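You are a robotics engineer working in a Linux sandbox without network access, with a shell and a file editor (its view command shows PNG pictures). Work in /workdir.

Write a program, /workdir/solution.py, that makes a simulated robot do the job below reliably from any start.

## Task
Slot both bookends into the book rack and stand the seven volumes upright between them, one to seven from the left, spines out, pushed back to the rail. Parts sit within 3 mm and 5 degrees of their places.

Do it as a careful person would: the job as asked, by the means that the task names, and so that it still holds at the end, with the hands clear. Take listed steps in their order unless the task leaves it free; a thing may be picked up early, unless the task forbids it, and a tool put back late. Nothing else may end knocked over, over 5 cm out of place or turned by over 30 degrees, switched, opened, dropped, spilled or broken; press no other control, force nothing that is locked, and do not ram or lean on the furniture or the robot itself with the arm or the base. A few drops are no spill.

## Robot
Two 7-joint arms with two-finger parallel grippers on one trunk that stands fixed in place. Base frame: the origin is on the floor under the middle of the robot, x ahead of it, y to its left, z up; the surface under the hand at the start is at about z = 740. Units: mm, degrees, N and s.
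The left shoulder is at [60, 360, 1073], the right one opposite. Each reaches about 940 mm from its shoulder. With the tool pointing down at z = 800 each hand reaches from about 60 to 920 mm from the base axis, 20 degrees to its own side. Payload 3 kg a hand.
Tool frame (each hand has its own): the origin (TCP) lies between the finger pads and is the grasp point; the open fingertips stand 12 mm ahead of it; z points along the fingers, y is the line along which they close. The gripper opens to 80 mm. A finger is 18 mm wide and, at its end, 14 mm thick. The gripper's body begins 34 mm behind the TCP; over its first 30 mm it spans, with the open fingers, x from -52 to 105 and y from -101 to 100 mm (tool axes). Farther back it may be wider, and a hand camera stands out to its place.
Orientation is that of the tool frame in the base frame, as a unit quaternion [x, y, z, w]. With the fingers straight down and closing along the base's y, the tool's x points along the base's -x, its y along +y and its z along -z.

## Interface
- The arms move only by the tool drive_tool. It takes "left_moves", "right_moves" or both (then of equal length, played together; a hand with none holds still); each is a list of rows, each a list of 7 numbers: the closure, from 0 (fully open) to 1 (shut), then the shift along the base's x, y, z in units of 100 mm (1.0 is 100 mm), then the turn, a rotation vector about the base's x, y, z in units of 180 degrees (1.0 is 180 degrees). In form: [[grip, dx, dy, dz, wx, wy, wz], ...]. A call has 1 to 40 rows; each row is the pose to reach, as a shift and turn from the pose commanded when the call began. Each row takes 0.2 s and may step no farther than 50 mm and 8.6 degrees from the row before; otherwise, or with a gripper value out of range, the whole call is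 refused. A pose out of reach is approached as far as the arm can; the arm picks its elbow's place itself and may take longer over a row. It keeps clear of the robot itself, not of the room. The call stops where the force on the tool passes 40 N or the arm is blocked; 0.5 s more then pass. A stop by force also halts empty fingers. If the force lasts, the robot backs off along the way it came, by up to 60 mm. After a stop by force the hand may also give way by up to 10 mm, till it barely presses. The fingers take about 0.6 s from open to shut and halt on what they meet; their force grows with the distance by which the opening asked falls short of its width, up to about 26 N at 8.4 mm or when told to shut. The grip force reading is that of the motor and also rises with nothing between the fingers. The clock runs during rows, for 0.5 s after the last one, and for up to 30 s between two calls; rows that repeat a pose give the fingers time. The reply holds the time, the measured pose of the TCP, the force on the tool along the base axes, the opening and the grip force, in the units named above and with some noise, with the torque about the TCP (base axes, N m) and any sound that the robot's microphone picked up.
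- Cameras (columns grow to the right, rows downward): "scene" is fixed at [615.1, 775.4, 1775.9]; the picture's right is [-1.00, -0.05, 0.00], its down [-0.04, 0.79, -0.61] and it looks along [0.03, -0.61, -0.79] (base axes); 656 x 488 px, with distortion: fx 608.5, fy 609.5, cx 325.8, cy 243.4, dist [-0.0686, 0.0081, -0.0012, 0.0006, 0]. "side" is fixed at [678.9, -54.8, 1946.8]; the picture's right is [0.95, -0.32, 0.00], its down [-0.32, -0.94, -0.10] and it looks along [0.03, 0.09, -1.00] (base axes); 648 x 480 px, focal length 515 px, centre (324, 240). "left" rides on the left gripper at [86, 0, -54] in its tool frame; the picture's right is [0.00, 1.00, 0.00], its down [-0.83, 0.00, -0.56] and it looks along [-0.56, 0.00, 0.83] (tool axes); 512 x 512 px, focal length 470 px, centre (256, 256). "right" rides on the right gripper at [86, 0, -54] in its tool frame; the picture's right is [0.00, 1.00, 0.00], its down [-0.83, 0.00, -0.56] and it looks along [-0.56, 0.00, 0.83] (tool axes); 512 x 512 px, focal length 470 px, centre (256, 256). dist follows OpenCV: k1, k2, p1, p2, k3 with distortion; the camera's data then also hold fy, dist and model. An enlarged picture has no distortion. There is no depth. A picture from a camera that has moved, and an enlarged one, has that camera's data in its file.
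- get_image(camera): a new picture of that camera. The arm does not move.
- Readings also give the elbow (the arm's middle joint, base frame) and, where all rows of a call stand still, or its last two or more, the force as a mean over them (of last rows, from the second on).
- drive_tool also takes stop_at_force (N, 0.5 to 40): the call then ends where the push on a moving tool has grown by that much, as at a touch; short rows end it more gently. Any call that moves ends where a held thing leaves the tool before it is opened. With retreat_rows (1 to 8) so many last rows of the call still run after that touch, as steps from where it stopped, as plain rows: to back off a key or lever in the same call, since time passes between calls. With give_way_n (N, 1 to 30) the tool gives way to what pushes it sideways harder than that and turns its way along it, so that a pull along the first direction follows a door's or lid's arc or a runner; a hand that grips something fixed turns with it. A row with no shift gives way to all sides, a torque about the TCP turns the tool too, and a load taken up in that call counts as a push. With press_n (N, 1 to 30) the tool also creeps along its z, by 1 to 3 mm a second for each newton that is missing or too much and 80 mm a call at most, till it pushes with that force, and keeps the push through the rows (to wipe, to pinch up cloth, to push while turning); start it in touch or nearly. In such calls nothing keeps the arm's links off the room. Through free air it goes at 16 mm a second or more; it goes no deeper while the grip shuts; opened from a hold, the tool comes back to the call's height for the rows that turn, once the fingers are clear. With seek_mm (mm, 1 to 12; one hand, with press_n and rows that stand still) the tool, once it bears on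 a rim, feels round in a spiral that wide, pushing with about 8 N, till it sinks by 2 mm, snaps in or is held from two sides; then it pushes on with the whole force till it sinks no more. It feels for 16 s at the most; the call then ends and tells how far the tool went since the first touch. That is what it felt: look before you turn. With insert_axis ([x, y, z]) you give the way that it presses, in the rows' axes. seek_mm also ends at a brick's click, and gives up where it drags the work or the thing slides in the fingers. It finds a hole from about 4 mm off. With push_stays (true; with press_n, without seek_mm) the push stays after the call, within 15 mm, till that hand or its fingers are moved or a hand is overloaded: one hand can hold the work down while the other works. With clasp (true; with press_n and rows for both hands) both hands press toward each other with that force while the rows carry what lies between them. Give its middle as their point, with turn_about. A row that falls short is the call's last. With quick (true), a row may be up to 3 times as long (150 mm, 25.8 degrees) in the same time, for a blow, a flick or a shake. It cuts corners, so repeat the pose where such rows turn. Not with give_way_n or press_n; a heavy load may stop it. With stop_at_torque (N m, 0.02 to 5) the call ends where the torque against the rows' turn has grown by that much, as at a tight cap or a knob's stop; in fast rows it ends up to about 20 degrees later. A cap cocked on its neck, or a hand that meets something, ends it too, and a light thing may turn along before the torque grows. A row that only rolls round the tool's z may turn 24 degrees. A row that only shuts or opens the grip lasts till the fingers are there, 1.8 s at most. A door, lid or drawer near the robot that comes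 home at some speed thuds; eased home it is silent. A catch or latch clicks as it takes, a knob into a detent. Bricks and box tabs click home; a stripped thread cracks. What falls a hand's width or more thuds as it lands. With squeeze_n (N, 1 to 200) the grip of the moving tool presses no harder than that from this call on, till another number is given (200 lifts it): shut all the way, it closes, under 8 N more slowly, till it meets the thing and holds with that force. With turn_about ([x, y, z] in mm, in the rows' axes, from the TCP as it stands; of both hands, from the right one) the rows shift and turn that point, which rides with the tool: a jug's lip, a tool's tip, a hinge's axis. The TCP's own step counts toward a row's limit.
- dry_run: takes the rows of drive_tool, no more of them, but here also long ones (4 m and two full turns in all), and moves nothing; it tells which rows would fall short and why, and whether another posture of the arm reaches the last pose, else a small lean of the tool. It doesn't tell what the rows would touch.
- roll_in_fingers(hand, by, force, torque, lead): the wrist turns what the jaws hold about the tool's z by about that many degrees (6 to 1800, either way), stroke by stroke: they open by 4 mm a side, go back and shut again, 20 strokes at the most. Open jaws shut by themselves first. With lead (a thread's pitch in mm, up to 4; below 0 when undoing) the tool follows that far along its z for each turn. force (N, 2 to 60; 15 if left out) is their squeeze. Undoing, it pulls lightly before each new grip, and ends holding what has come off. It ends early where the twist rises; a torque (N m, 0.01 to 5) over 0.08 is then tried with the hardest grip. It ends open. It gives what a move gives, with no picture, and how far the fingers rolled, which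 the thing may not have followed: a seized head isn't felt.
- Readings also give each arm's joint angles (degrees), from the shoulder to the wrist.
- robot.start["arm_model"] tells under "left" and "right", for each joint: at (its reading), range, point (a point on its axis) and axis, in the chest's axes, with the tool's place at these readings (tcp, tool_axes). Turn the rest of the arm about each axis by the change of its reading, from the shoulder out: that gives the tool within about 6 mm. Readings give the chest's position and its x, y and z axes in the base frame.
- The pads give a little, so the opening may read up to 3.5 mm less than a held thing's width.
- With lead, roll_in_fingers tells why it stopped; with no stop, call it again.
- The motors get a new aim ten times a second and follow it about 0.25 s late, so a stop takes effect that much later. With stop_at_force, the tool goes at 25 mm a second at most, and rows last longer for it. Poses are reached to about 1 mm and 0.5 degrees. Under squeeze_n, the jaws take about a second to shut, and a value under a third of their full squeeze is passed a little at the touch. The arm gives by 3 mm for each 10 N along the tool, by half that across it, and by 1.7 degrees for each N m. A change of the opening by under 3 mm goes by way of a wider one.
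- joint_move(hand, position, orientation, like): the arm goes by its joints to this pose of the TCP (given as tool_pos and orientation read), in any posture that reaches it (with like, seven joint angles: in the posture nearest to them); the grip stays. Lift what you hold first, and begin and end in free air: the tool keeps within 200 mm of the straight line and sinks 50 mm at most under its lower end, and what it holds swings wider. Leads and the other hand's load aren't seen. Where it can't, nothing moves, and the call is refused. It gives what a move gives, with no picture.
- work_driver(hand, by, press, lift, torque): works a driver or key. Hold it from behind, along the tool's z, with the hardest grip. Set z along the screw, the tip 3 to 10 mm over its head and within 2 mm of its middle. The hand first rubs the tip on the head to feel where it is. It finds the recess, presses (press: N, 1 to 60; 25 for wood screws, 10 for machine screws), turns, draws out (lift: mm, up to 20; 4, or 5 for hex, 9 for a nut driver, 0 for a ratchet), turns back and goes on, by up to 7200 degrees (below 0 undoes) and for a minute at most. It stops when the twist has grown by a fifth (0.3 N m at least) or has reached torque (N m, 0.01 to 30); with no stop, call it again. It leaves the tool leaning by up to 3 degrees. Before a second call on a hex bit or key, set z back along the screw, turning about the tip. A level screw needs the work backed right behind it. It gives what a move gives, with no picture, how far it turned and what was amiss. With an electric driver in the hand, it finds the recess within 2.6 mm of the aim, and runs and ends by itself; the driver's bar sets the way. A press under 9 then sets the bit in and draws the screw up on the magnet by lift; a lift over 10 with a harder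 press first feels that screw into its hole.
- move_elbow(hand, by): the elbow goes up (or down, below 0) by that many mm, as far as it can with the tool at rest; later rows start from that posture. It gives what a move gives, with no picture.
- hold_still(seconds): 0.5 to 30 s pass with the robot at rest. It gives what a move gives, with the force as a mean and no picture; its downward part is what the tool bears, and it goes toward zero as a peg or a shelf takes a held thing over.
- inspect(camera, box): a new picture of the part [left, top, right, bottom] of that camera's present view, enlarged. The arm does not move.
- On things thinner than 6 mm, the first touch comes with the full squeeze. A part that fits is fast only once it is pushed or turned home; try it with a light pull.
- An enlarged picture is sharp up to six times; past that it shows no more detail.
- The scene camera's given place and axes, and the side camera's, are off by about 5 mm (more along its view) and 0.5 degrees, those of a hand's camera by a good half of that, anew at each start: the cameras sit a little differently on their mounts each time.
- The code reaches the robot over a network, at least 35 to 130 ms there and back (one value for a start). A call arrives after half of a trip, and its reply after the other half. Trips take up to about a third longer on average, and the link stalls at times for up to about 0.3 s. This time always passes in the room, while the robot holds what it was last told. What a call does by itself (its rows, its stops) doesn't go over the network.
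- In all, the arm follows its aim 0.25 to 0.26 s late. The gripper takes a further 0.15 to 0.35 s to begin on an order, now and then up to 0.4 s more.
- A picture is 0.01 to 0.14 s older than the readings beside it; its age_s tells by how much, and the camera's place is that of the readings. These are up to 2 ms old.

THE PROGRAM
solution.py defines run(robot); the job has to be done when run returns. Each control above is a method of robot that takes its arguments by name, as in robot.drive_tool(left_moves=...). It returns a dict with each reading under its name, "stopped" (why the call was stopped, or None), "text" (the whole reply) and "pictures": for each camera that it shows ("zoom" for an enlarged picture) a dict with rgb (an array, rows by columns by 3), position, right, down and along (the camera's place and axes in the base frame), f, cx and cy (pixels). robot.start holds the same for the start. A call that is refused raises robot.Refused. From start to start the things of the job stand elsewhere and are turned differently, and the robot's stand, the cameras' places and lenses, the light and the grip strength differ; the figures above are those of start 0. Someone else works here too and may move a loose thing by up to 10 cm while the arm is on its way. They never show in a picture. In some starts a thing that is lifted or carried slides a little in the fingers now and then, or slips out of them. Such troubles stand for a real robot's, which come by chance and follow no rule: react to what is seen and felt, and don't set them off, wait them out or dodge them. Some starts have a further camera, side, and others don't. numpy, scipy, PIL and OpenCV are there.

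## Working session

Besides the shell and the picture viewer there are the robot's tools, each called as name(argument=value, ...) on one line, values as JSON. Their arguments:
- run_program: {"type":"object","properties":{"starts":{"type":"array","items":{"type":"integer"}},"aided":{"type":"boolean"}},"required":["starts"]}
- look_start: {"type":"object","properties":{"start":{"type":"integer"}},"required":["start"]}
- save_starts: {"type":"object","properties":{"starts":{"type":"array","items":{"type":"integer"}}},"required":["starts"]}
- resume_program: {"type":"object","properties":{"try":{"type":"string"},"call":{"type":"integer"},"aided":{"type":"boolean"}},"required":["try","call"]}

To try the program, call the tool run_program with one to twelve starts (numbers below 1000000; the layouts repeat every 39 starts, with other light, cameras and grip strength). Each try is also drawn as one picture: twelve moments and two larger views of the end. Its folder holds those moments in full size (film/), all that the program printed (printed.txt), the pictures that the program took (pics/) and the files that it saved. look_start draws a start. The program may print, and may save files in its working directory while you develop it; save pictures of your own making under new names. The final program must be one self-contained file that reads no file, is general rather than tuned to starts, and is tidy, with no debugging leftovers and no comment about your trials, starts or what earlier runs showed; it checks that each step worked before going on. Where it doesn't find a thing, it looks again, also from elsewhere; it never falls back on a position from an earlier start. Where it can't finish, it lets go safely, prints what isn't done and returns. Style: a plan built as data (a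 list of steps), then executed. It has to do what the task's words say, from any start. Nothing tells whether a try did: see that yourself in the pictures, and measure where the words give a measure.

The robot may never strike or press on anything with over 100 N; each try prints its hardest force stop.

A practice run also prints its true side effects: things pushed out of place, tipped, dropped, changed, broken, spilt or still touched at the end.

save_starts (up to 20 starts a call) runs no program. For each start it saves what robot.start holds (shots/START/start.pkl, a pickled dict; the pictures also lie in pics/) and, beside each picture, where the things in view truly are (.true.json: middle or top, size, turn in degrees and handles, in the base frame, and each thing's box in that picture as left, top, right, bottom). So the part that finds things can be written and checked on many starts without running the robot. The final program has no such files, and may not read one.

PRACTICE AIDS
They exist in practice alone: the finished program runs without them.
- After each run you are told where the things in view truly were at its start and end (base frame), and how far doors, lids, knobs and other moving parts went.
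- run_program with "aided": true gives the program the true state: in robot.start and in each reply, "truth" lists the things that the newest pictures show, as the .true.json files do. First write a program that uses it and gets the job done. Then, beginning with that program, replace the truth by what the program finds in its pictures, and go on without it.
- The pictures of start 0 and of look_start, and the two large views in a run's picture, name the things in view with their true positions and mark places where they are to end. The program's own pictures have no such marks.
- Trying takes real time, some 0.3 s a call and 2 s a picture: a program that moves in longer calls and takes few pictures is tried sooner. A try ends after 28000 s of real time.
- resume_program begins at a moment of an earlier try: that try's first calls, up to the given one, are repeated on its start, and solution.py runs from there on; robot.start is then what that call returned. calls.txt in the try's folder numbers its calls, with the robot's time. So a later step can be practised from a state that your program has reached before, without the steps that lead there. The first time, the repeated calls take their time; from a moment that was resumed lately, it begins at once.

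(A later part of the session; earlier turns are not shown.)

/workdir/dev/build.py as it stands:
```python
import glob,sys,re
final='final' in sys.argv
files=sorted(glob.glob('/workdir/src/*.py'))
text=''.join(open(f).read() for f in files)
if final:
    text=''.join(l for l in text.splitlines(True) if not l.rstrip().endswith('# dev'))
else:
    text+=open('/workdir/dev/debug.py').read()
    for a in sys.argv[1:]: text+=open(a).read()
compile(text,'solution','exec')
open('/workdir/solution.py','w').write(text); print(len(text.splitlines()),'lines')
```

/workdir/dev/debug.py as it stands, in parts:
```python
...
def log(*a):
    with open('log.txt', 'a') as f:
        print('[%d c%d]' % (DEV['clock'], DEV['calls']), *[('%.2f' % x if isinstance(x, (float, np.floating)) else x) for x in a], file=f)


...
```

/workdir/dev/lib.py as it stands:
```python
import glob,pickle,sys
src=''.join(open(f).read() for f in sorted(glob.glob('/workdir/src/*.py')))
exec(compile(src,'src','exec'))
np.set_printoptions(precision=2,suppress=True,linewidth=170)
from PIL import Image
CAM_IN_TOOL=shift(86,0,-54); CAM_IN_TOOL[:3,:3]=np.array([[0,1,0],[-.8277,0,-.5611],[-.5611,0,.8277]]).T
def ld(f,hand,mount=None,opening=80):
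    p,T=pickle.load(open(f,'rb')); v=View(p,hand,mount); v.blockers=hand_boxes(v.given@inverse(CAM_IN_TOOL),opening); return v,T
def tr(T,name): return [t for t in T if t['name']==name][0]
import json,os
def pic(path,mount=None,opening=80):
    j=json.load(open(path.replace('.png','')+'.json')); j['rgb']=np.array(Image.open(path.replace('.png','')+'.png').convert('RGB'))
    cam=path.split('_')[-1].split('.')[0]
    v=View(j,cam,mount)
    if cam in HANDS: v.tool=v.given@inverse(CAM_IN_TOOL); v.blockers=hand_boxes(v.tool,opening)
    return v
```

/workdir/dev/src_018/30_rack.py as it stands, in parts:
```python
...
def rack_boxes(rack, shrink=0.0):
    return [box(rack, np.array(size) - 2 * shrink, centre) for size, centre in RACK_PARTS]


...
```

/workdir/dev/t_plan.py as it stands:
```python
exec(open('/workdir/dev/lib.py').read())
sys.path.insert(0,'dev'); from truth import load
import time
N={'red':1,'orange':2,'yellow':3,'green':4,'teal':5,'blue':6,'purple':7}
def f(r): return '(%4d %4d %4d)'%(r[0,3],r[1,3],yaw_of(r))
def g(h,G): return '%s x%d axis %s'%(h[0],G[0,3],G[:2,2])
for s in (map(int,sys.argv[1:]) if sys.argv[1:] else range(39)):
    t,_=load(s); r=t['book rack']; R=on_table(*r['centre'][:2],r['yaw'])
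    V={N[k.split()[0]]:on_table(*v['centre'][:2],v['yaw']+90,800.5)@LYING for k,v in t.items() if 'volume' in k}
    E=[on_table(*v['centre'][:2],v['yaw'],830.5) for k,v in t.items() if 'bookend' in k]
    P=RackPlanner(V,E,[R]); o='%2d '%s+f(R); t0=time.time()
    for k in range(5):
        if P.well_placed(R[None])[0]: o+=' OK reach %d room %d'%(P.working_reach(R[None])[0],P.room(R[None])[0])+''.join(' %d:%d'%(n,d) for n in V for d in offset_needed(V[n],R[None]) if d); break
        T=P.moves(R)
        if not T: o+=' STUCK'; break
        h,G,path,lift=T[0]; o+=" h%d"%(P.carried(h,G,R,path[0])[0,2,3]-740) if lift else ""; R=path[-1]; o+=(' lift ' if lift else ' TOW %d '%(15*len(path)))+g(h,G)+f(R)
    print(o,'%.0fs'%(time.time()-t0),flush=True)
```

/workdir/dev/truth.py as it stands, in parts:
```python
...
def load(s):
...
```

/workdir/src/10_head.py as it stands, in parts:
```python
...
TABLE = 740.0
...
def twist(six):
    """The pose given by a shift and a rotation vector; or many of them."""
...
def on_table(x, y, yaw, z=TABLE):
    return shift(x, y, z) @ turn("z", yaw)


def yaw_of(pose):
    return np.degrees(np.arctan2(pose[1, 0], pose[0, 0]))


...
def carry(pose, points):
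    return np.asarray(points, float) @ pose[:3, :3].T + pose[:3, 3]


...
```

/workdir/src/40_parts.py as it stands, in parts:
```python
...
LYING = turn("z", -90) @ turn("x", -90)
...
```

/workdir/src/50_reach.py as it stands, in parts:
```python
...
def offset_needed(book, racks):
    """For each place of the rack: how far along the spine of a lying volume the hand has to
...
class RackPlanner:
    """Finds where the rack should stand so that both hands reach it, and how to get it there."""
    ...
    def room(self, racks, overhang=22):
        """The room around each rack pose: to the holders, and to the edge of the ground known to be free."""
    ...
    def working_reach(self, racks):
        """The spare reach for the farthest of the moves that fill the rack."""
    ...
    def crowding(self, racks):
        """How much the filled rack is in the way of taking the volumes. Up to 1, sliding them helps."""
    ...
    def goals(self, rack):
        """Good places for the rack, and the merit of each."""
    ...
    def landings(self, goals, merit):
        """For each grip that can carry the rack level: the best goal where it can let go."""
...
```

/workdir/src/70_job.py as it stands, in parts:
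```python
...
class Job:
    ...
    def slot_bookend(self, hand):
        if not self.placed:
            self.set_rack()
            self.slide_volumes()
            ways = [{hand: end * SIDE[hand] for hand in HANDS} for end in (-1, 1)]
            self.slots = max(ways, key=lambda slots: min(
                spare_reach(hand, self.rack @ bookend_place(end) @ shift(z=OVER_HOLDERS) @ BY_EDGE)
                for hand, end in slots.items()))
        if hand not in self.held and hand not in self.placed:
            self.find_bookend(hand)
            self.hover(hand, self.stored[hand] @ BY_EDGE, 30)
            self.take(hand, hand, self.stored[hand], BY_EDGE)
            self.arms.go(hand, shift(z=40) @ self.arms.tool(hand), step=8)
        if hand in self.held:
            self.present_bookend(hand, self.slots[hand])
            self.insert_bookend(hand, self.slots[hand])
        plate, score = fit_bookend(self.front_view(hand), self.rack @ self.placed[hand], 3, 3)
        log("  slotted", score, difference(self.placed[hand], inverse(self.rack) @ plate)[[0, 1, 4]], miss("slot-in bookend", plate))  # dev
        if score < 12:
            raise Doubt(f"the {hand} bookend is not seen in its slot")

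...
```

```bash
cd /workdir && sed -i 's/if score < 12:/if score < 9:/' src/70_job.py && python dev/build.py && tail -1 /tmp/p2.txt | cut -c1-200 && cat > dev/t_map.py <<'EOF'
exec(open('/workdir/dev/lib.py').read())
sys.path.insert(0,'dev'); from truth import load
N={'red':1,'orange':2,'yellow':3,'green':4,'teal':5,'blue':6,'purple':7}
def setup(s):
    t,_=load(s); r=t['book rack']; R=on_table(*r['centre'][:2],r['yaw'])
    V={N[k.split()[0]]:on_table(*v['centre'][:2],v['yaw']+90,800.5)@LYING for k,v in t.items() if 'volume' in k}
    E=[on_table(*v['centre'][:2],v['yaw'],830.5) for k,v in t.items() if 'bookend' in k]
    return RackPlanner(V,E,[R]),R
def draw(P,racks):
    im=np.full((560,900,3),255,np.uint8)
    px=lambda p:np.round(np.c_[450-p[:,1],1030-p[:,0]]).astype(np.int32)
    def rect(pose,half,col): cv2.polylines(im,[px(carry(pose,np.array([(1,1,0),(1,-1,0),(-1,-1,0),(-1,1,0)])*half))],True,col,1)
    for p,h in P.holders: rect(p,h,(150,150,150))
    k=np.array(P.known_free); cv2.polylines(im,[px(k[ConvexHull(k).vertices])],True,(0,200,0),1)
    for R,c in zip(racks,[(200,0,0),(0,0,200),(200,0,200),(0,150,150),(0,0,0)]*3):
        for p,h in rack_boxes(R): rect(p,h,c)
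    return im
if __name__=='__main__':
    ims=[]
    for s in map(int,sys.argv[1:]):
        P,R=setup(s); G,m=P.goals(R); print(s,len(G),[(g[:2,3],round(yaw_of(g))) for g in G[:1]], 'x',np.unique(G[:,0,3]),'yaw',np.unique([round(yaw_of(g)) for g in G]), 'landings',len(P.landings(G,m)) if len(G) else 0)
        ims.append(draw(P,[R,*G[:1]]))
    Image.fromarray(np.vstack(ims)).save('pics/a.png')
EOF
python dev/t_map.py 6 14
```

```text
1523 lines
38 ( 860  -77 -177) h15 lift r x0 axis [-0.39  0.  ]( 680  -45  -85) OK reach 50 room 28 10s
6 0 [] x [] yaw [] landings 0
14 0 [] x [] yaw [] landings 0
```

View /workdir/pics/a.png

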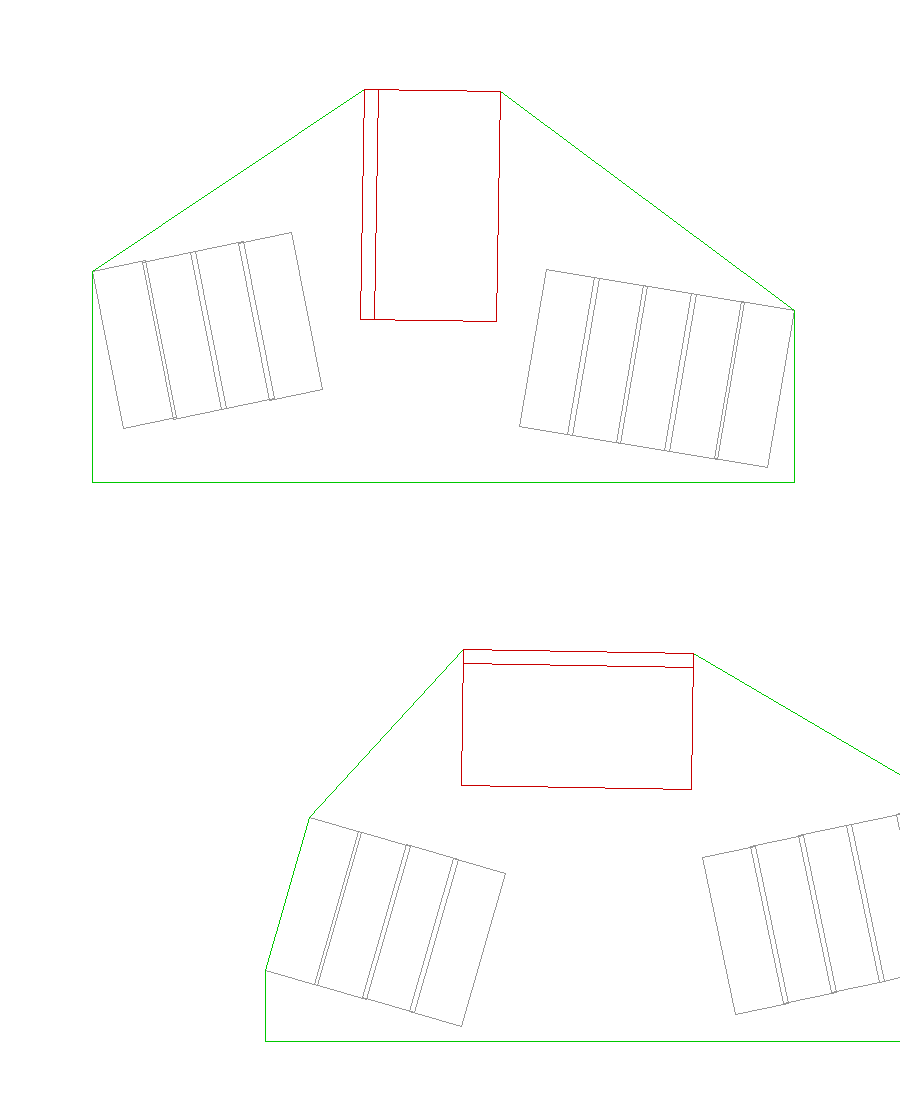

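```bash
cd /workdir && cat > dev/t_bind.py <<'EOF'
exec(open('/workdir/dev/t_map.py').read().split("if __name__")[0])
for s in map(int,sys.argv[1:]):
    P,R=setup(s)
    G=twist([(x,y,TABLE,0,0,a) for x in range(560,850,5) for y in range(-240,141,5) for a in range(-200,21,5)])
    w=P.working_reach(G); k=w>-30; G,w=G[k],w[k]; r=P.room(G); k=r>2; G,w,r=G[k],w[k],r[k]; c=P.crowding(G)
    print(s,len(G))
    for name,k in (('reach>5',w>5),('reach>5,room>5',(w>5)&(r>5)),('crowd<1',c<1),('crowd<1.4,reach>0',(c<1.4)&(w>0))):
        print(' ',name,k.sum())
        for i in np.flatnonzero(k)[np.argsort((c-0.01*np.minimum(w,20)-0.02*np.minimum(r,10))[k])[:3]]:
            print('    ',G[i,:2,3],round(yaw_of(G[i])),'reach %d room %d crowd %.2f'%(w[i],r[i],c[i]),{n:int(d) for n in P.volumes for d in offset_needed(P.volumes[n],G[i][None]) if d})
EOF
python dev/t_bind.py 6 14
```

```text
6 1349
  reach>5 163
     [655.  45.] -15 reach 16 room 10 crowd 1.24 {7: 55, 3: 69}
     [655.  40.] -15 reach 15 room 10 crowd 1.26 {7: 54, 3: 70}
     [660.  35.] -25 reach 33 room 8 crowd 1.27 {7: 22, 3: 71}
  reach>5,room>5 125
     [655.  45.] -15 reach 16 room 10 crowd 1.24 {7: 55, 3: 69}
     [655.  40.] -15 reach 15 room 10 crowd 1.26 {7: 54, 3: 70}
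     [660.  35.] -25 reach 33 room 8 crowd 1.27 {7: 22, 3: 71}
  crowd<1 104
     [820.  15.] -85 reach -27 room 2 crowd 0.05 {7: -4}
     [815.  25.] -80 reach -26 room 7 crowd 0.17 {7: -12}
     [815.  30.] -80 reach -28 room 6 crowd 0.15 {7: -11}
  crowd<1.4,reach>0 44
     [660.  30.] -160 reach 1 room 5 crowd 0.80 {7: 40, 3: 44}
     [655.  45.] -15 reach 16 room 10 crowd 1.24 {7: 55, 3: 69}
     [655.  40.] -15 reach 15 room 10 crowd 1.26 {7: 54, 3: 70}
14 546
  reach>5 13
     [ 680. -155.] -150 reach 5 room 2 crowd 0.89 {7: -9, 3: -66, 6: 28}
     [ 665. -160.] -155 reach 7 room 7 crowd 1.14 {7: -8, 3: -85}
     [ 665. -145.] -160 reach 7 room 3 crowd 1.07 {7: -33, 3: -80}
  reach>5,room>5 5
     [ 665. -160.] -155 reach 7 room 7 crowd 1.14 {7: -8, 3: -85}
     [ 665. -150.] -160 reach 5 room 5 crowd 1.11 {7: -32, 3: -83}
     [ 660. -165.] -155 reach 8 room 7 crowd 1.22 {7: -1, 3: -91, 6: 0}
  crowd<1 254
     [ 735. -130.] -140 reach -17 room 4 crowd 0.00 {3: 0}
     [ 740. -130.] -145 reach -23 room 7 crowd 0.00 {}
     [ 740. -125.] -145 reach -21 room 6 crowd 0.00 {}
  crowd<1.4,reach>0 36
     [ 685. -155.] -150 reach 1 room 4 crowd 0.82 {7: -4, 3: -61, 6: -48}
     [ 680. -155.] -150 reach 5 room 2 crowd 0.89 {7: -9, 3: -66, 6: 28}
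     [ 675. -150.] -155 reach 4 room 4 crowd 0.93 {7: -13, 3: -70}
```

run_program(starts=[83,90,94,101,111,105], aided=true)

```text
start 83: the program ran to its end; ended at 1261 s after 609 calls; force stops 0; side effects: none; picture: runs/019_start83/film.png
truly, at the start (base frame, mm): book rack middle [839.0, 56.0, 774.0], turned 20.0 degrees; slot-in bookend middle [722.0, 354.0, 830.0], turned -88.0 degrees; teal volume middle [723.0, 303.0, 800.0], turned -88.0 degrees; orange volume middle [725.0, 254.0, 800.0], turned -88.0 degrees; purple volume middle [727.0, 205.0, 800.0], turned -88.0 degrees; yellow volume middle [697.0, -140.0, 800.0], turned -86.0 degrees; blue volume middle [700.0, -189.0, 800.0], turned -86.0 degrees; red volume middle [704.0, -237.0, 800.0], turned -86.0 degrees; green volume middle [707.0, -286.0, 800.0], turned -86.0 degrees; slot-in bookend middle [711.0, -337.0, 830.0], turned -86.0 degrees; long book holder middle [704.0, -237.0, 755.0], turned -86.0 degrees; small book holder middle [724.0, 278.0, 755.0], turned -88.0 degrees; book card middle [900.0, -255.0, 740.0]
truly, at the end (base frame, mm): book rack middle [611.0, 33.0, 774.0], turned -100.0 degrees; slot-in bookend middle [624.0, 115.0, 830.0], turned -100.0 degrees; teal volume middle [608.0, 11.0, 843.0], turned -100.0 degrees; orange volume middle [620.0, 81.0, 843.0], turned -100.0 degrees; purple volume middle [600.0, -33.0, 843.0], turned -100.0 degrees; yellow volume middle [614.0, 58.0, 843.0], turned -99.0 degrees; blue volume middle [604.0, -10.0, 843.0], turned -100.0 degrees; red volume middle [624.0, 102.0, 843.0], turned -100.0 degrees; green volume middle [611.0, 34.0, 843.0], turned -100.0 degrees; slot-in bookend middle [596.0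, -48.0, 830.0], turned -100.0 degrees
truly, parts that move: open book front half turns from 0 (shut) to 190 (open) degrees: 200.8 at the start, 200.8 to 200.8 on the way, 200.8 at the end; workbook cover turns from 0 (shut) to 175 (open) degrees: -0 at the start, -0 to -0 on the way, -0 at the end; open book front binding turns from -3 (shut) to 46 (open) degrees: 40.6 at the start, 40.6 to 40.6 on the way, 40.6 at the end
Done.

start 90: the program ran to its end; ended at 1270 s after 624 calls; force stops 0; side effects: none; picture: runs/019_start90/film.png
truly, at the start (base frame, mm): book rack middle [841.0, 40.0, 774.0], turned -115.0 degrees; slot-in bookend middle [679.0, 384.0, 830.0], turned -98.0 degrees; teal volume middle [672.0, 334.0, 800.0], turned -98.0 degrees; orange volume middle [665.0, 285.0, 800.0], turned -98.0 degrees; purple volume middle [658.0, 237.0, 800.0], turned -98.0 degrees; yellow volume middle [686.0, -169.0, 800.0], turned -102.0 degrees; blue volume middle [676.0, -217.0, 800.0], turned -102.0 degrees; red volume middle [667.0, -265.0, 800.0], turned -102.0 degrees; green volume middle [657.0, -313.0, 800.0], turned -102.0 degrees; slot-in bookend middle [647.0, -363.0, 830.0], turned -102.0 degrees; long book holder middle [667.0, -265.0, 755.0], turned -102.0 degrees; small book holder middle [669.0, 310.0, 755.0], turned -98.0 degrees; book card middle [850.0, -255.0, 740.0]; ink pad middle [880.0, -400.0, 748.0], turned -90.0 degrees
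truly, at the end (base frame, mm): book rack middle [679.0, 43.0, 774.0], turned -107.0 degrees; slot-in bookend middle [703.0, 122.0, 830.0], turned -107.0 degrees; teal volume middle [673.0, 22.0, 843.0], turned -107.0 degrees; orange volume middle [694.0, 90.0, 843.0], turned -107.0 degrees; purple volume middle [660.0, -20.0, 843.0], turned -107.0 degrees; yellow volume middle [687.0, 68.0, 843.0], turned -108.0 degrees; blue volume middle [667.0, 2.0, 843.0], turned -107.0 degrees; red volume middle [700.0, 109.0, 843.0], turned -107.0 degrees; green volume middle [680.0, 44.0, 843.0], turned -107.0 degrees; slot-in bookend middle [655.0, -35.0, 831.0], turned -107.0 degrees
truly, parts that move: open book front half turns from 0 (shut) to 190 (open) degrees: 200.8 at the start, 200.8 to 200.8 on the way, 200.8 at the end; workbook cover turns from 0 (shut) to 175 (open) degrees: -0 at the start, -0 to -0 on the way, -0 at the end; open book front binding turns from -3 (shut) to 46 (open) degrees: 40.6 at the start, 40.6 to 40.6 on the way, 40.6 at the end; open book back binding turns from -3 (shut) to 46 (open) degrees: 40.6 at the start, 40.6 to 40.6 on the way, 40.6 at the end; essay book cover turns from 0 (shut) to 175 (open) degrees: -0 at the start, -0 to -0 on the way, -0 at the end; psychology book cover turns from 0 (shut) to 175 (open) degrees: -0 at the start, -0 to -0 on the way, -0 at the end; bookkeeping textbook cover turns from 0 (shut) to 175 (open) degrees: -0 at the start, -0 to -0 on the way, -0 at the end
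Done.

start 94: the program ran to its end; ended at 1169 s after 520 calls; force stops 0; side effects: none; picture: runs/019_start94/film.png
truly, at the start (base frame, mm): book rack middle [833.0, 83.0, 774.0], turned -108.0 degrees; slot-in bookend middle [792.0, 428.0, 830.0], turned -79.0 degrees; teal volume middle [802.0, 378.0, 800.0], turned -79.0 degrees; orange volume middle [811.0, 330.0, 800.0], turned -79.0 degrees; purple volume middle [821.0, 282.0, 800.0], turned -79.0 degrees; yellow volume middle [675.0, -101.0, 800.0], turned -87.0 degrees; blue volume middle [678.0, -150.0, 800.0], turned -87.0 degrees; red volume middle [680.0, -199.0, 800.0], turned -87.0 degrees; green volume middle [682.0, -248.0, 800.0], turned -87.0 degrees; slot-in bookend middle [684.0, -299.0, 830.0], turned -87.0 degrees; long book holder middle [680.0, -199.0, 755.0], turned -87.0 degrees; book card middle [900.0, -205.0, 740.0]; ink pad middle [930.0, -350.0, 748.0], turned -90.0 degrees; rubber stamp middle [900.0, -450.0, 779.0], turned -82.0 degrees
truly, at the end (base frame, mm): book rack middle [696.0, 56.0, 774.0], turned -91.0 degrees; slot-in bookend middle [698.0, 140.0, 830.0], turned -91.0 degrees; teal volume middle [697.0, 34.0, 843.0], turned -91.0 degrees; orange volume middle [698.0, 105.0, 843.0], turned -92.0 degrees; purple volume middle [696.0, -10.0, 843.0], turned -91.0 degrees; yellow volume middle [698.0, 82.0, 843.0], turned -91.0 degrees; blue volume middle [696.0, 13.0, 843.0], turned -91.0 degrees; red volume middle [699.0, 126.0, 843.0], turned -92.0 degrees; green volume middle [697.0, 57.0, 843.0], turned -91.0 degrees; slot-in bookend middle [694.0, -28.0, 830.0], turned -91.0 degrees
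truly, parts that move: open book front half turns from 0 (shut) to 190 (open) degrees: 200.8 at the start, 200.8 to 200.8 on the way, 200.8 at the end; workbook cover turns from 0 (shut) to 175 (open) degrees: -0 at the start, -0 to -0 on the way, -0 at the end; open book front binding turns from -3 (shut) to 46 (open) degrees: 40.6 at the start, 40.6 to 40.6 on the way, 40.6 at the end; open book back binding turns from -3 (shut) to 46 (open) degrees: 40.6 at the start, 40.6 to 40.6 on the way, 40.6 at the end; psychology book cover turns from 0 (shut) to 175 (open) degrees: -0 at the start, -0 to -0 on the way, -0 at the end; dictionary cover turns from 0 (shut) to 175 (open) degrees: -0 at the start, -0 to -0 on the way, -0 at the end; bookkeeping textbook cover turns from 0 (shut) to 175 (open) degrees: -0 at the start, -0 to -0 on the way, -0 at the end; teal textbook cover turns from 0 (shut) to 175 (open) degrees: -0 at the start, -0 to -0 on the way, -0 at the end
Done.

start 101: the program ran to its end; ended at 1216 s after 591 calls; force stops 0; side effects: none; picture: runs/019_start101/film.png
truly, at the start (base frame, mm): book rack middle [814.0, 38.0, 774.0], turned -96.0 degrees; slot-in bookend middle [727.0, 367.0, 830.0], turned -93.0 degrees; teal volume middle [724.0, 316.0, 800.0], turned -93.0 degrees; orange volume middle [721.0, 267.0, 800.0], turned -93.0 degrees; purple volume middle [719.0, 218.0, 800.0], turned -93.0 degrees; yellow volume middle [801.0, -147.0, 800.0], turned -95.0 degrees; blue volume middle [797.0, -196.0, 800.0], turned -95.0 degrees; red volume middle [794.0, -244.0, 800.0], turned -95.0 degrees; green volume middle [790.0, -293.0, 800.0], turned -95.0 degrees; slot-in bookend middle [786.0, -344.0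, 830.0], turned -95.0 degrees; small book holder middle [723.0, 292.0, 755.0], turned -93.0 degrees; long book holder middle [794.0, -244.0, 755.0], turned -95.0 degrees
truly, at the end (base frame, mm): book rack middle [703.0, 27.0, 774.0], turned -106.0 degrees; slot-in bookend middle [725.0, 106.0, 830.0], turned -106.0 degrees; teal volume middle [698.0, 5.0, 843.0], turned -105.0 degrees; orange volume middle [717.0, 73.0, 843.0], turned -105.0 degrees; purple volume middle [686.0, -38.0, 843.0], turned -106.0 degrees; yellow volume middle [710.0, 50.0, 843.0], turned -105.0 degrees; blue volume middle [692.0, -16.0, 843.0], turned -106.0 degrees; red volume middle [723.0, 94.0, 843.0], turned -106.0 degrees; green volume middle [704.0, 27.0, 843.0], turned -105.0 degrees; slot-in bookend middle [680.0, -54.0, 830.0], turned -106.0 degrees
truly, parts that move: bookkeeping textbook cover turns from 0 (shut) to 175 (open) degrees: -0 at the start, -0 to -0 on the way, -0 at the end
slot the left bookend: the left bookend does not go into its slot
Done.

start 111: the program ran to its end; ended at 1345 s after 619 calls; force stops 0; side effects: none; picture: runs/019_start111/film.png
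truly, at the start (base frame, mm): book rack middle [704.0, 44.0, 774.0], turned 160.0 degrees; slot-in bookend middle [744.0, 348.0, 830.0], turned -95.0 degrees; teal volume middle [740.0, 297.0, 800.0], turned -95.0 degrees; orange volume middle [735.0, 248.0, 800.0], turned -95.0 degrees; purple volume middle [730.0, 200.0, 800.0], turned -95.0 degrees; yellow volume middle [705.0, -102.0, 800.0], turned -90.0 degrees; blue volume middle [706.0, -151.0, 800.0], turned -90.0 degrees; red volume middle [706.0, -200.0, 800.0], turned -90.0 degrees; green volume middle [706.0, -249.0, 800.0], turned -90.0 degrees; slot-in bookend middle [707.0, -300.0, 830.0], turned -90.0 degrees; long book holder middle [706.0, -200.0, 755.0], turned -90.0 degrees; small book holder middle [737.0, 273.0, 755.0], turned -95.0 degrees; book card middle [850.0, -255.0, 740.0]
truly, at the end (base frame, mm): book rack middle [612.0, 70.0, 774.0], turned -65.0 degrees; slot-in bookend middle [577.0, 145.0, 830.0], turned -65.0 degrees; teal volume middle [622.0, 51.0, 843.0], turned -65.0 degrees; orange volume middle [593.0, 114.0, 843.0], turned -65.0 degrees; purple volume middle [641.0, 10.0, 843.0], turned -65.0 degrees; yellow volume middle [602.0, 93.0, 843.0], turned -66.0 degrees; blue volume middle [631.0, 31.0, 843.0], turned -65.0 degrees; red volume middle [584.0, 133.0, 843.0], turned -66.0 degrees; green volume middle [612.0, 72.0, 843.0], turned -65.0 degrees; slot-in bookend middle [647.0, -6.0, 830.0], turned -65.0 degrees
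truly, parts that move: workbook cover turns from 0 (shut) to 175 (open) degrees: -0 at the start, -0 to -0 on the way, -0 at the end; open book front half turns from 0 (shut) to 190 (open) degrees: 200.8 at the start, 200.8 to 200.8 on the way, 200.8 at the end; teal textbook cover turns from 0 (shut) to 175 (open) degrees: -0 at the start, -0 to -0 on the way, -0 at the end
stand volume 3: volume 3 is not seen in its place
Done.

start 105: the program ran to its end; ended at 1317 s after 601 calls; force stops 0; side effects: none; picture: runs/019_start105/film.png
truly, at the start (base frame, mm): book rack middle [820.0, 7.0, 774.0], turned -173.0 degrees; slot-in bookend middle [745.0, 308.0, 830.0], turned -115.0 degrees; teal volume middle [724.0, 262.0, 800.0], turned -115.0 degrees; orange volume middle [704.0, 218.0, 800.0], turned -115.0 degrees; purple volume middle [683.0, 173.0, 800.0], turned -115.0 degrees; yellow volume middle [684.0, -201.0, 800.0], turned -80.0 degrees; blue volume middle [693.0, -250.0, 800.0], turned -80.0 degrees; red volume middle [701.0, -298.0, 800.0], turned -80.0 degrees; green volume middle [710.0, -346.0, 800.0], turned -80.0 degrees; slot-in bookend middle [719.0, -396.0, 830.0], turned -80.0 degrees; small book holder middle [714.0, 240.0, 755.0], turned -115.0 degrees; long book holder middle [701.0, -298.0, 755.0], turned -80.0 degrees
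truly, at the end (base frame, mm): book rack middle [682.0, -9.0, 774.0], turned -105.0 degrees; slot-in bookend middle [703.0, 70.0, 830.0], turned -105.0 degrees; teal volume middle [677.0, -30.0, 843.0], turned -105.0 degrees; orange volume middle [694.0, 38.0, 843.0], turned -105.0 degrees; purple volume middle [666.0, -73.0, 843.0], turned -106.0 degrees; yellow volume middle [690.0, 16.0, 843.0], turned -105.0 degrees; blue volume middle [672.0, -51.0, 843.0], turned -105.0 degrees; red volume middle [702.0, 58.0, 843.0], turned -105.0 degrees; green volume middle [683.0, -7.0, 843.0], turned -105.0 degrees; slot-in bookend middle [660.0, -91.0, 830.0], turned -105.0 degrees
truly, parts that move: open book front half turns from 0 (shut) to 190 (open) degrees: 200.8 at the start, 200.8 to 200.8 on the way, 200.8 at the end; workbook cover turns from 0 (shut) to 175 (open) degrees: -0 at the start, -0 to -0 on the way, -0 at the end; open book front binding turns from -3 (shut) to 46 (open) degrees: 40.6 at the start, 40.6 to 40.6 on the way, 40.6 at the end; essay book cover turns from 0 (shut) to 175 (open) degrees: -0 at the start, -0 to -0 on the way, -0 at the end; bookkeeping textbook cover turns from 0 (shut) to 175 (open) degrees: -0 at the start, -0 to -0 on the way, -0 at the end; psychology book cover turns from 0 (shut) to 175 (open) degrees: -0 at the start, -0 to -0 on the way, -0 at the end
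set the rack within reach: the rack cannot be brought within reach of both hands
Done.
```

```bash
cd /workdir && cp solution.py dev/sol_019.py; ls runs/019_start83 | grep -v truth_; cat > dev/final.py <<'EOF'
import sys,glob,json,numpy as np
X={'red':-69,'orange':-48,'yellow':-25,'green':-1,'teal':22,'blue':43.5,'purple':66.5}
for d in sys.argv[1:]:
    f=max(glob.glob(d+'/truth_*.json'),key=lambda f:int(f.split('_')[-1][:-5])); T=json.load(open(f)); R=next(t for t in T if t['name']=='book rack')
    a=np.radians(R['yaw']); M=np.array([[np.cos(a),np.sin(a)],[-np.sin(a),np.cos(a)]]); o=[]
    for t in T:
        p=M@(np.array(t['centre'][:2])-R['centre'][:2]); n=t['name'].split()[0]
        if n in X and 'volume' in t['name']: o.append((X[n],'%s %.1f,%.1f'%(n[0],p[0]-X[n],p[1]-1.5)))
        elif 'bookend' in t['name']: o.append((p[0],'E %.1f,%.1f/%d'%(p[0]-82.5*np.sign(p[0]),p[1],t['tilt'])))
    print(d[5:],' | '.join(x for _,x in sorted(o)))
EOF
python dev/final.py runs/019_*; for s in 101 111 105; do echo "--- $s"; grep -B14 -A3 TROUBLE runs/019_start$s/log.txt | cut -c1-150; done
```

```text
calls.txt
film
film.png
log.txt
pics
printed.txt
replies.txt
solution.py
019_start101 E 0.5,-0.6/0 | r -0.9,-0.7 | o -0.1,-0.7 | y 1.0,-1.1 | g 0.7,-0.5 | t 0.5,-0.2 | b 0.9,-0.2 | p 0.7,0.1 | E 1.7,0.2/2
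019_start105 E 0.8,-0.2/0 | r -0.9,0.5 | o -0.5,-2.1 | y -1.2,-0.2 | g -1.2,-1.1 | t -0.4,-0.9 | b -0.3,-0.3 | p -0.5,-0.4 | E 2.4,-0.0/2
019_start111 E -0.3,-0.0/0 | r 0.1,-0.3 | o 0.1,-0.1 | y -0.1,-0.8 | g -0.8,-0.7 | t -0.6,-0.5 | b -0.1,-0.8 | p 0.1,-0.6 | E 1.2,-0.4/1
019_start83 E -0.5,-1.4/0 | r -1.2,-0.7 | o -0.8,-1.0 | y -0.1,-2.9 | g 0.0,-1.7 | t 0.2,-0.6 | b 0.1,-0.9 | p 0.4,-0.9 | E -0.1,-0.7/0
019_start90 E -0.1,-0.1/0 | r -0.3,-0.7 | o -1.3,-0.9 | y -1.2,-1.2 | g -0.2,-0.8 | t -0.2,-1.1 | b -0.8,-1.0 | p -0.7,-1.3 | E -0.9,-0.1/1
019_start94 E -1.5,0.5/1 | r -1.0,0.3 | o -1.0,-0.4 | y -1.0,0.0 | g -0.0,-0.5 | t -0.0,-0.1 | b -0.5,-0.7 | p -0.5,-0.3 | E 1.5,-0.5/1
--- 101
[147 c68]   take 7 0.89 26.80 [0.2, 0.3, 0.0] [0.01, 0.0, -0.08]
[155 c71]   slid 7 -55.00 -54.33
[159 c73] == slot the left bookend
[165 c77] bookend left 24.68 MISS [-1.  -0.7  0.5] yaw -0.1 tilt 1
[180 c85]   take left -0.10 1.80 [0.7, -0.5, -0.1] [-0.1, 0.03, -0.01]
[188 c91]   rack [ 0.4 -0.  -0.1] 1.00 MISS [-1.2 -0.7  0. ] yaw 0.5 tilt 0
[194 c94]   rack [ 0.  -0.6 -0.2] 0.97 MISS [-1.7 -0.5  0. ] yaw 0.4 tilt 0
[197 c95]   rest 4.10 [-68.1 -50.   28.1]
[203 c100]   tip 0.68 -3.00 1.90 MISS [-1.7 -0.1  9.7] yaw 0.4 tilt 0
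[210 c108]   insert 0 -5.08 [-2.6, -0.4, -0.3] [0.01, 0.38, 0.01]
[218 c115]   insert 1.20 -1.70 [-1.6, 0.8, 0.0] [0.07, -0.01, -0.01]
[226 c120]   insert -1.20 -1.94 [0.0, -0.5, 0.3] [-0.08, 0.03, 0.05]
[233 c126]   insert 2.40 -5.31 [1.1, 2.1, 0.5] [0.34, -0.07, -0.01]
[240 c133]   insert -2.40 -6.68 [-0.8, -0.8, 0.5] [-0.21, 0.1, 0.05]
[240 c133] TROUBLE the left bookend does not go into its slot
[257 c144] measure 3 [ 701.6   27.   740.  -105.3] 1.00 MISS [-1.4 -0.   0. ] yaw 0.7 tilt 0 [-0.3 -1.   2.7 -0.3  0.2  0.1] [ 0.6 -2.4  2.6  0.   0.2
[270 c150]   rack [ 0.1  0.6 -0.2] 0.98 MISS [-0.8 -0.3  0. ] yaw 0.5 tilt 0
[277 c153]   rack [ 0.7 -0.7 -0.2] 0.96 MISS [-1.7 -0.8  0. ] yaw 0.3 tilt 0
--- 111
[679 c314]   take 3 0.21 25.90 [0.4, -0.9, 0.4] [0.02, -0.05, -0.04]
[694 c320]   hold 0.94 [-0.6 -1.3  1.1  0.2] 25.90 MISS [ 0.6 -0.5 -2.5] yaw -0.2 tilt 45
[707 c323]   take 3 0.27 25.80 [0.8, 0.1, 0.9] [-0.03, 0.02, -0.05]
[724 c331]   hold 0.97 [ 0.5  0.6 -0.9  0.1] 25.80 MISS [ 0.6  0.4 -1.2] yaw -0.0 tilt 0
[724 c331]   rack [-0.5  1.1  0.2] 1.00 MISS [-0.6 -0.2  0. ] yaw -0.2 tilt 0
[755 c347]   down 7.40 [ 0.2  0.5 -1.3] [-0.4, 0.6, 0.7] [-0.03, 0.1, 0.0]
[766 c352]   push 31.27 [0.2, 0.1, -0.2]
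[768 c353]   push 21.94 [1.0, -0.3, 0.8]
[770 c354]   push 15.18 [-0.5, 0.1, 0.3]
[772 c355]   push 11.04 [0.3, -0.2, -0.3]
[777 c360]   rack [ 0.1 -0.3 -0.2] 1.00 MISS [-0.8 -0.5  0. ] yaw -0.4 tilt 0
[777 c360]   stands 1 0.97 [-0.4 -0.7  0. ] MISS [-1. -0.  0.] yaw 0.6 tilt 0
[777 c360]   stands 2 0.92 [-0.2 -0.5  0.3] MISS [-1.  -0.2 -0. ] yaw -0.4 tilt 0
[777 c360]   stands 3 0.97 [ -0.  -10.3  -0.1] MISS [-0.3 -0.4 -0. ] yaw -0.4 tilt 0
[777 c360] TROUBLE volume 3 is not seen in its place
[807 c379] measure 6 [611.6  69.5 740.  -65.3] 1.00 MISS [-0.4 -0.5  0. ] yaw -0.3 tilt 0 [ 1.1 -2.7 -2.   0.3  0.3  0.1] [-1.1 -0.8  5.3 -0.1  0.1  0
[829 c386]   push 0.49 [-2.4, -0.6, 0.0]
[835 c392]   rack [-0.1 -0.3 -0.2] 1.00 MISS [-0.8 -0.5  0. ] yaw -0.4 tilt 0
--- 105
[0 c0] == find the rack
[27 c16] measure 6 [ 820.     7.7  740.  -173. ] 0.99 MISS [-0.   0.7  0. ] yaw -0.0 tilt 0 [ 3.  -1.9  3.7  0.   0.2 -0.1] [ 1.2 -0.2  5.3 -0.   0.1 
[27 c16] == find the volumes
[45 c23] volumes 1 [-1.1  1.2  0.5]  2 [-1.1  0.2  0.5]  3 [-1.7  0.4  0.5]  4 [-1.7  1.   0.5]  5 [-0.5  0.6  0.5]  6 [-1.7  1.3  0.5]  7 [-0.5  0.9 
[45 c23] == find the left bookend
[57 c26] bookend left 22.24 MISS [-0.5 -1.5  0.4] yaw 0.4 tilt 1
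[57 c26] == find the right bookend
[64 c29] bookend right 28.94 MISS [-0.5 -0.   0.5] yaw 0.1 tilt 1
[64 c29] == set the rack within reach
[68 c32] move rack right lift [ 0. 61. 55.] [-0.2  0.  -1. ] [ 680.  -10.  790. -105.]
[90 c38]   rail False 15.50 [0.2, -0.3, -12.1] [ 0.5  0.2 -0.2]
[92 c39]   down False [ 820.6    7.1  740.5 -172.7] 14.70 [2.0, -1.6, -5.7] [-0.25, -0.03, 0.01]
[125 c58] measure 6 [ 820.9    7.7  740.  -172.7] 0.99 MISS [-0.1  0.7  0. ] yaw 0.3 tilt 0 [ 3.4 -1.5  3.5  0.1  0.2 -0.1] [ 1.2 -0.3  5.5 -0.   0.1 
[132 c62] TROUBLE the rack cannot be brought within reach of both hands
[163 c77] measure 6 [ 820.8    7.7  740.  -172.7] 0.99 MISS [-0.2  0.7  0. ] yaw 0.3 tilt 0 [ 3.5 -1.7  3.5  0.1  0.2 -0.1] [ 1.2 -1.3  5.8 -0.2  0.1 
[170 c81] move rack right lift [ 0. 61. 55.] [-0.2  0.  -1. ] [ 680.  -10.  790. -105.]
[193 c86]   rail True 15.70 [-0.2, 0.1, -11.8] [ 0.5  0.2 -0.1]
```

```bash
cd /workdir && for s in 83 90 94 101 105 111; do echo "--- $s"; python - <<EOF
import re
o=''
for l in open('runs/019_start$s/log.txt'):
    l=l.split('] ',1)[1].strip()
    if l.startswith('== stand'): o+='\n'+l[-1]+':'; n=l[-1]
    if l.startswith('push'): o+=' p'+l.split()[1]
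    if l.startswith('down') and 'True' not in l and 'False' not in l: o+=' d'+l.split()[1]
    if l.startswith('hold'): o+=' h'+l.split()[1]
    if l.startswith('take') and l.split()[1].isdigit(): o+=' t%.0f'%float(l.split()[2])
    if l.startswith('stands') and l.split()[1]==n and 'snug' not in o: o+=' '+l[9:l.index('yaw')]
    if l.startswith(('snug','spread')): o+='\n'+l
print(o.strip())
EOF
done
```

```text
--- 83
1: t-1 h0.95 t-1 h0.98 d7.50 p0.70 0.98 [-0.7 -0.1  0.1] MISS [-1.4  0.1 -0. ] 
2: t-1 h0.92 t2 h0.97 d8.90 p0.45 0.97 [ 0.  -0.4  0. ] MISS [-1.2  1.   0. ] 
3: t-0 h0.93 t-0 h0.98 d7.60 p1.80 0.98 [ 0.2 -3.1  0.1] MISS [-0.7 -0.2 -0. ] 
4: t-0 h0.95 t-2 h0.97 d8.50 p14.88 p2.64 0.97 [ 0.2 -1.1  0.3] MISS [-1.2  0.1 -0. ] 
5: t-0 h0.93 t0 h0.95 d8.30 p8.15 p1.03 0.95 [ 0.8 -1.   0. ] MISS [-1.  1.  0.] 
6: t-0 h0.92 t1 h0.96 d7.90 p0.68 0.96 [-0.2 -0.6  0.2] MISS [-1.4  0.4 -0. ] 
7:
spread left -1.20 0.67 t0 h0.94 t0 h0.95 d8.00 p23.69 p9.20 p0.31 0.96 [-0.2 -0.8 -0.2] MISS [-1.   1.4 -0. ] 
snug -0.02
snug -0.17
--- 90
t0
1: t1 h0.92 t-0 h0.98 d7.00 p18.31 p16.97 p0.41 0.97 [ 0.1 -0.6  0. ] MISS [-0.8  0.2  0. ] 
2: t0 h0.91 t-1 h0.97 d8.20 p24.20 p2.21 0.98 [-0.5  0.1 -0.1] MISS [-0.3  1.1 -0. ] 
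3: t-1 h0.91 t-1 h0.97 d7.40 p17.83 p0.35 0.97 [-2.3 -0.1  0.1] MISS [-0.4  1.1 -0. ] 
4: t1 h0.91 t0 h0.98 d8.70 p15.34 p0.86 0.97 [-0.4 -1.   0.1] MISS [-1.5  1.  -0. ] 
5: t2 h0.93 t-0 h0.96 d8.20 p24.38 p7.10 p0.78 0.96 [ 0.2 -0.2 -0.1] MISS [-0.3  0.1 -0. ] 
6: t-0 h0.92 t0 h0.96 d5.70 p31.14 p28.05 p20.71 p0.75 0.96 [ 0.9 -0.4 -0.1] MISS [-0.4  0.9 -0. ] 
7:
spread left -0.50 0.41 t0 h0.93 t-1 h0.96 d8.80 p5.15 p0.94 0.97 [-1.3 -0.8 -0.4] MISS [-0.2  1.5 -0. ] 
snug 1.66
snug -0.53
--- 94
t-0
1: t-0 h0.95 t1 h0.98 d7.60 p23.20 p14.73 p0.23 0.98 [0.2 0.9 0. ] MISS [-0.7 -0.2  0. ] 
2: t-0 h0.92 t1 h0.97 d7.90 p0.72 0.97 [-1.4  0.2 -0.1] MISS [-0.3 -0.1 -0. ] 
3: t-1 h0.94 t0 h0.98 d8.50 p15.54 p4.70 p0.89 0.98 [-1.  -0.1 -0.1] MISS [-0.5 -0.4 -0. ] 
4: t0 h0.96 t-0 h0.98 d8.50 p-0.19 0.98 [0.8 0.5 0. ] MISS [-0.4  0.   0. ] 
5: t-0 h0.93 t0 h0.96 d8.00 p0.80 0.96 [-0.2 -0.4  0. ] MISS [-1.6  1.2  0. ] 
6: t1 h0.93 t0 h0.97 d8.50 p25.49 p0.67 0.96 [-0.6  0.2  0. ] MISS [-0.4  1.2  0. ] 
7:
spread left -0.60 0.49 t0 h0.91 t1 h0.97 d8.90 p30.93 p22.23 p0.37 0.97 [-1.2 -0.4 -0.3] MISS [-1.3  0.3 -0. ] 
snug 0.52
snug 0.73
--- 101
t1
1: t-1 h0.95 t0 h0.98 d7.50 p-0.69 0.97 [-0.4 -0.2  0.1] MISS [-1.6 -0.6 -0. ] 
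2: t0 h0.93 t1 h0.98 d8.00 p0.19 0.97 [-0.1 -0.1 -0.1] MISS [-1.6  0.4 -0. ] 
3: t0 h0.94 t-0 h0.97 d7.20 p17.85 p0.54 0.98 [ 0.7 -0.8  0.2] MISS [-1.  -0.2 -0. ] 
4: t1 h0.95 t-0 h0.98 d7.90 p17.97 p0.75 0.97 [ 1.3 -1.   0.3] MISS [-1.4 -0.7 -0. ] 
5: t2 h0.92 t0 h0.97 d7.90 p0.57 0.97 [-0.1 -0.1  0. ] MISS [-1.3  1.   0. ] 
6: t0 h0.93 t-0 h0.96 d5.70 p15.11 p0.51 0.95 [ 0.3 -0.8  0.2] MISS [-1.5  0.5 -0. ] 
7:
spread left -0.50 -0.08 t0 h0.94 t1 h0.96 d7.70 p-0.71 0.97 [-0.3 -0.4 -0.4] MISS [-0.5  1.2 -0. ] 
snug -1.71
snug 0.57
--- 105
t-0 t0
1: t0 h0.95 t1 h0.98 d7.40 p17.75 p0.16 0.98 [-0.8  0.1  0.3] MISS [-1.4  0.9 -0. ] 
2: t-1 h0.93 t1 h0.98 d8.00 p0.97 0.97 [-0.8 -2.5 -0.1] MISS [-1.  1. -0.] 
3: t0 h0.92 t1 h0.98 d7.90 p0.66 0.97 [-0.  -0.6  0.2] MISS [-1.5  0.8 -0. ] 
4: t-0 h0.94 t-0 h0.96 d8.00 p0.21 0.98 [-0.5 -0.2  0.4] MISS [-1.1 -0.1 -0. ] 
5: t-0 h0.94 t0 h0.97 d8.10 p1.95 0.97 [-1.1 -0.4  0. ] MISS [0.1 1.2 0. ] 
6: t1 h0.92 t0 h0.97 d7.40 p0.21 0.96 [-0.3 -0.6  0.2] MISS [-0.6  0.9 -0. ] 
7:
spread left -0.20 1.03 t-0 h0.94 t-0 h0.96 d8.80 p0.60 0.97 [-1.3 -0.6 -0.3] MISS [-0.7  1.4 -0. ] 
snug 0.06
snug 0.67
--- 111
t-0
1: t-1 h0.95 t0 h0.98 d6.90 p2.18 0.97 [ 0.3 -0.6  0.1] MISS [-0.9 -0.8 -0. ] 
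2: t-0 h0.93 t-0 h0.98 d7.10 p27.20 p8.08 p0.15 0.97 [ 0.6 -0.4  0.1] MISS [-1.1 -1.6 -0. ] 
3: t0 h0.94 t0 h0.97 d7.40 p31.27 p21.94 p15.18 p11.04 0.97 [ -0.  -10.3  -0.1] MISS [-0.3 -0.4 -0. ]  p0.49 0.97 [ 0.4 -0.8  0. ] MISS [-0.3 -0.9  0. ] 
4: t-1 h0.96 t-1 h0.97 d7.50 p0.88 0.96 [ 0.5 -0.9  0.1] MISS [-1.1 -0.8 -0. ] 
5: t-0 h0.94 t-1 h0.96 d7.20 p18.10 p0.42 0.96 [-0.1 -0.8  0.1] MISS [-1.4 -1.7 -0. ] 
6: t-1 h0.93 t1 h0.96 d7.10 p0.18 0.95 [ 0.  -0.6  0.1] MISS [-0.8 -0.7 -0. ] 
7:
spread left -2.00 1.89 t-1 h0.95 t0 h0.96 d7.20 p26.91 p0.71 0.96 [-0.5 -1.2 -0.1] MISS [-2.1 -0.8 -0. ] 
snug 0.82
snug 0.10
```

```bash
cd /workdir && cat > dev/sub.py <<'EOF'
def sub(path, old, new):
    path='/workdir/src/'+path+'.py' if '/' not in path else path
    s=open(path).read(); assert s.count(old)==1,(path,old,s.count(old)); open(path,'w').write(s.replace(old,new))
EOF
python - <<'EOF'
import sys; sys.path.insert(0,'dev'); from sub import sub
p='50_reach'
sub(p,"MOST_SLIDE, MOST_OFF_CENTRE = 55.0, 20.0","MOST_SLIDE, MOST_FOOTWARD, MOST_TOPWARD = 60.0, 32.0, 14.0")
sub(p,"np.where(topward + MOST_OFF_CENTRE < -footward, topward, footward)","np.where(topward - MOST_TOPWARD < -footward - MOST_FOOTWARD, topward, footward)")
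sub(p,"shares += [-offset / (slide + MOST_OFF_CENTRE), offset / (ahead + 1)]","shares += [-offset / (slide + MOST_FOOTWARD), offset / (ahead + MOST_TOPWARD)]")
sub(p,"(-60.8, 152)","(-60.2, 152)")
p='70_job'
sub(p,"if -MOST_OFF_CENTRE <= offset_needed(self.stored[number], self.rack[None])[0] <= 1:","if -20 <= offset_needed(self.stored[number], self.rack[None])[0] <= 6:")
sub(p,"self.rack[None])[0], -60, 10)","self.rack[None])[0], -60, MOST_TOPWARD)")
sub(p,"tool[:3, 1]) < 0.2","tool[:3, 1]) < 0.35")
EOF
(OMP_NUM_THREADS=1 python dev/t_plan.py 6 &  OMP_NUM_THREADS=1 python dev/t_plan.py 14; wait)
```

```text
14 ( 871 -127  -91) TOW 90 r x100 axis [-0.26  0.51]( 825 -126 -113) TOW 30 r x55 axis [-0.26  0.  ]( 805 -127 -121) TOW 45 r x0 axis [-0.26  0.  ]( 763 -116 -124) TOW 15 r x0 axis [-0.  0.]( 767 -128 -127) TOW 15 r x55 axis [0.26 0.  ]( 759 -118 -129) 42s
 6 ( 825   20   -1) TOW 150 l x-100 axis [0.   0.37]( 688   49   15) TOW 15 l x-100 axis [0. 0.]( 679   57   12) TOW 15 l x-55 axis [0. 0.]( 675   48   16) TOW 15 l x-100 axis [0. 0.]( 673   56   12) TOW 15 l x-100 axis [0. 0.]( 682   59    8) 106s
```

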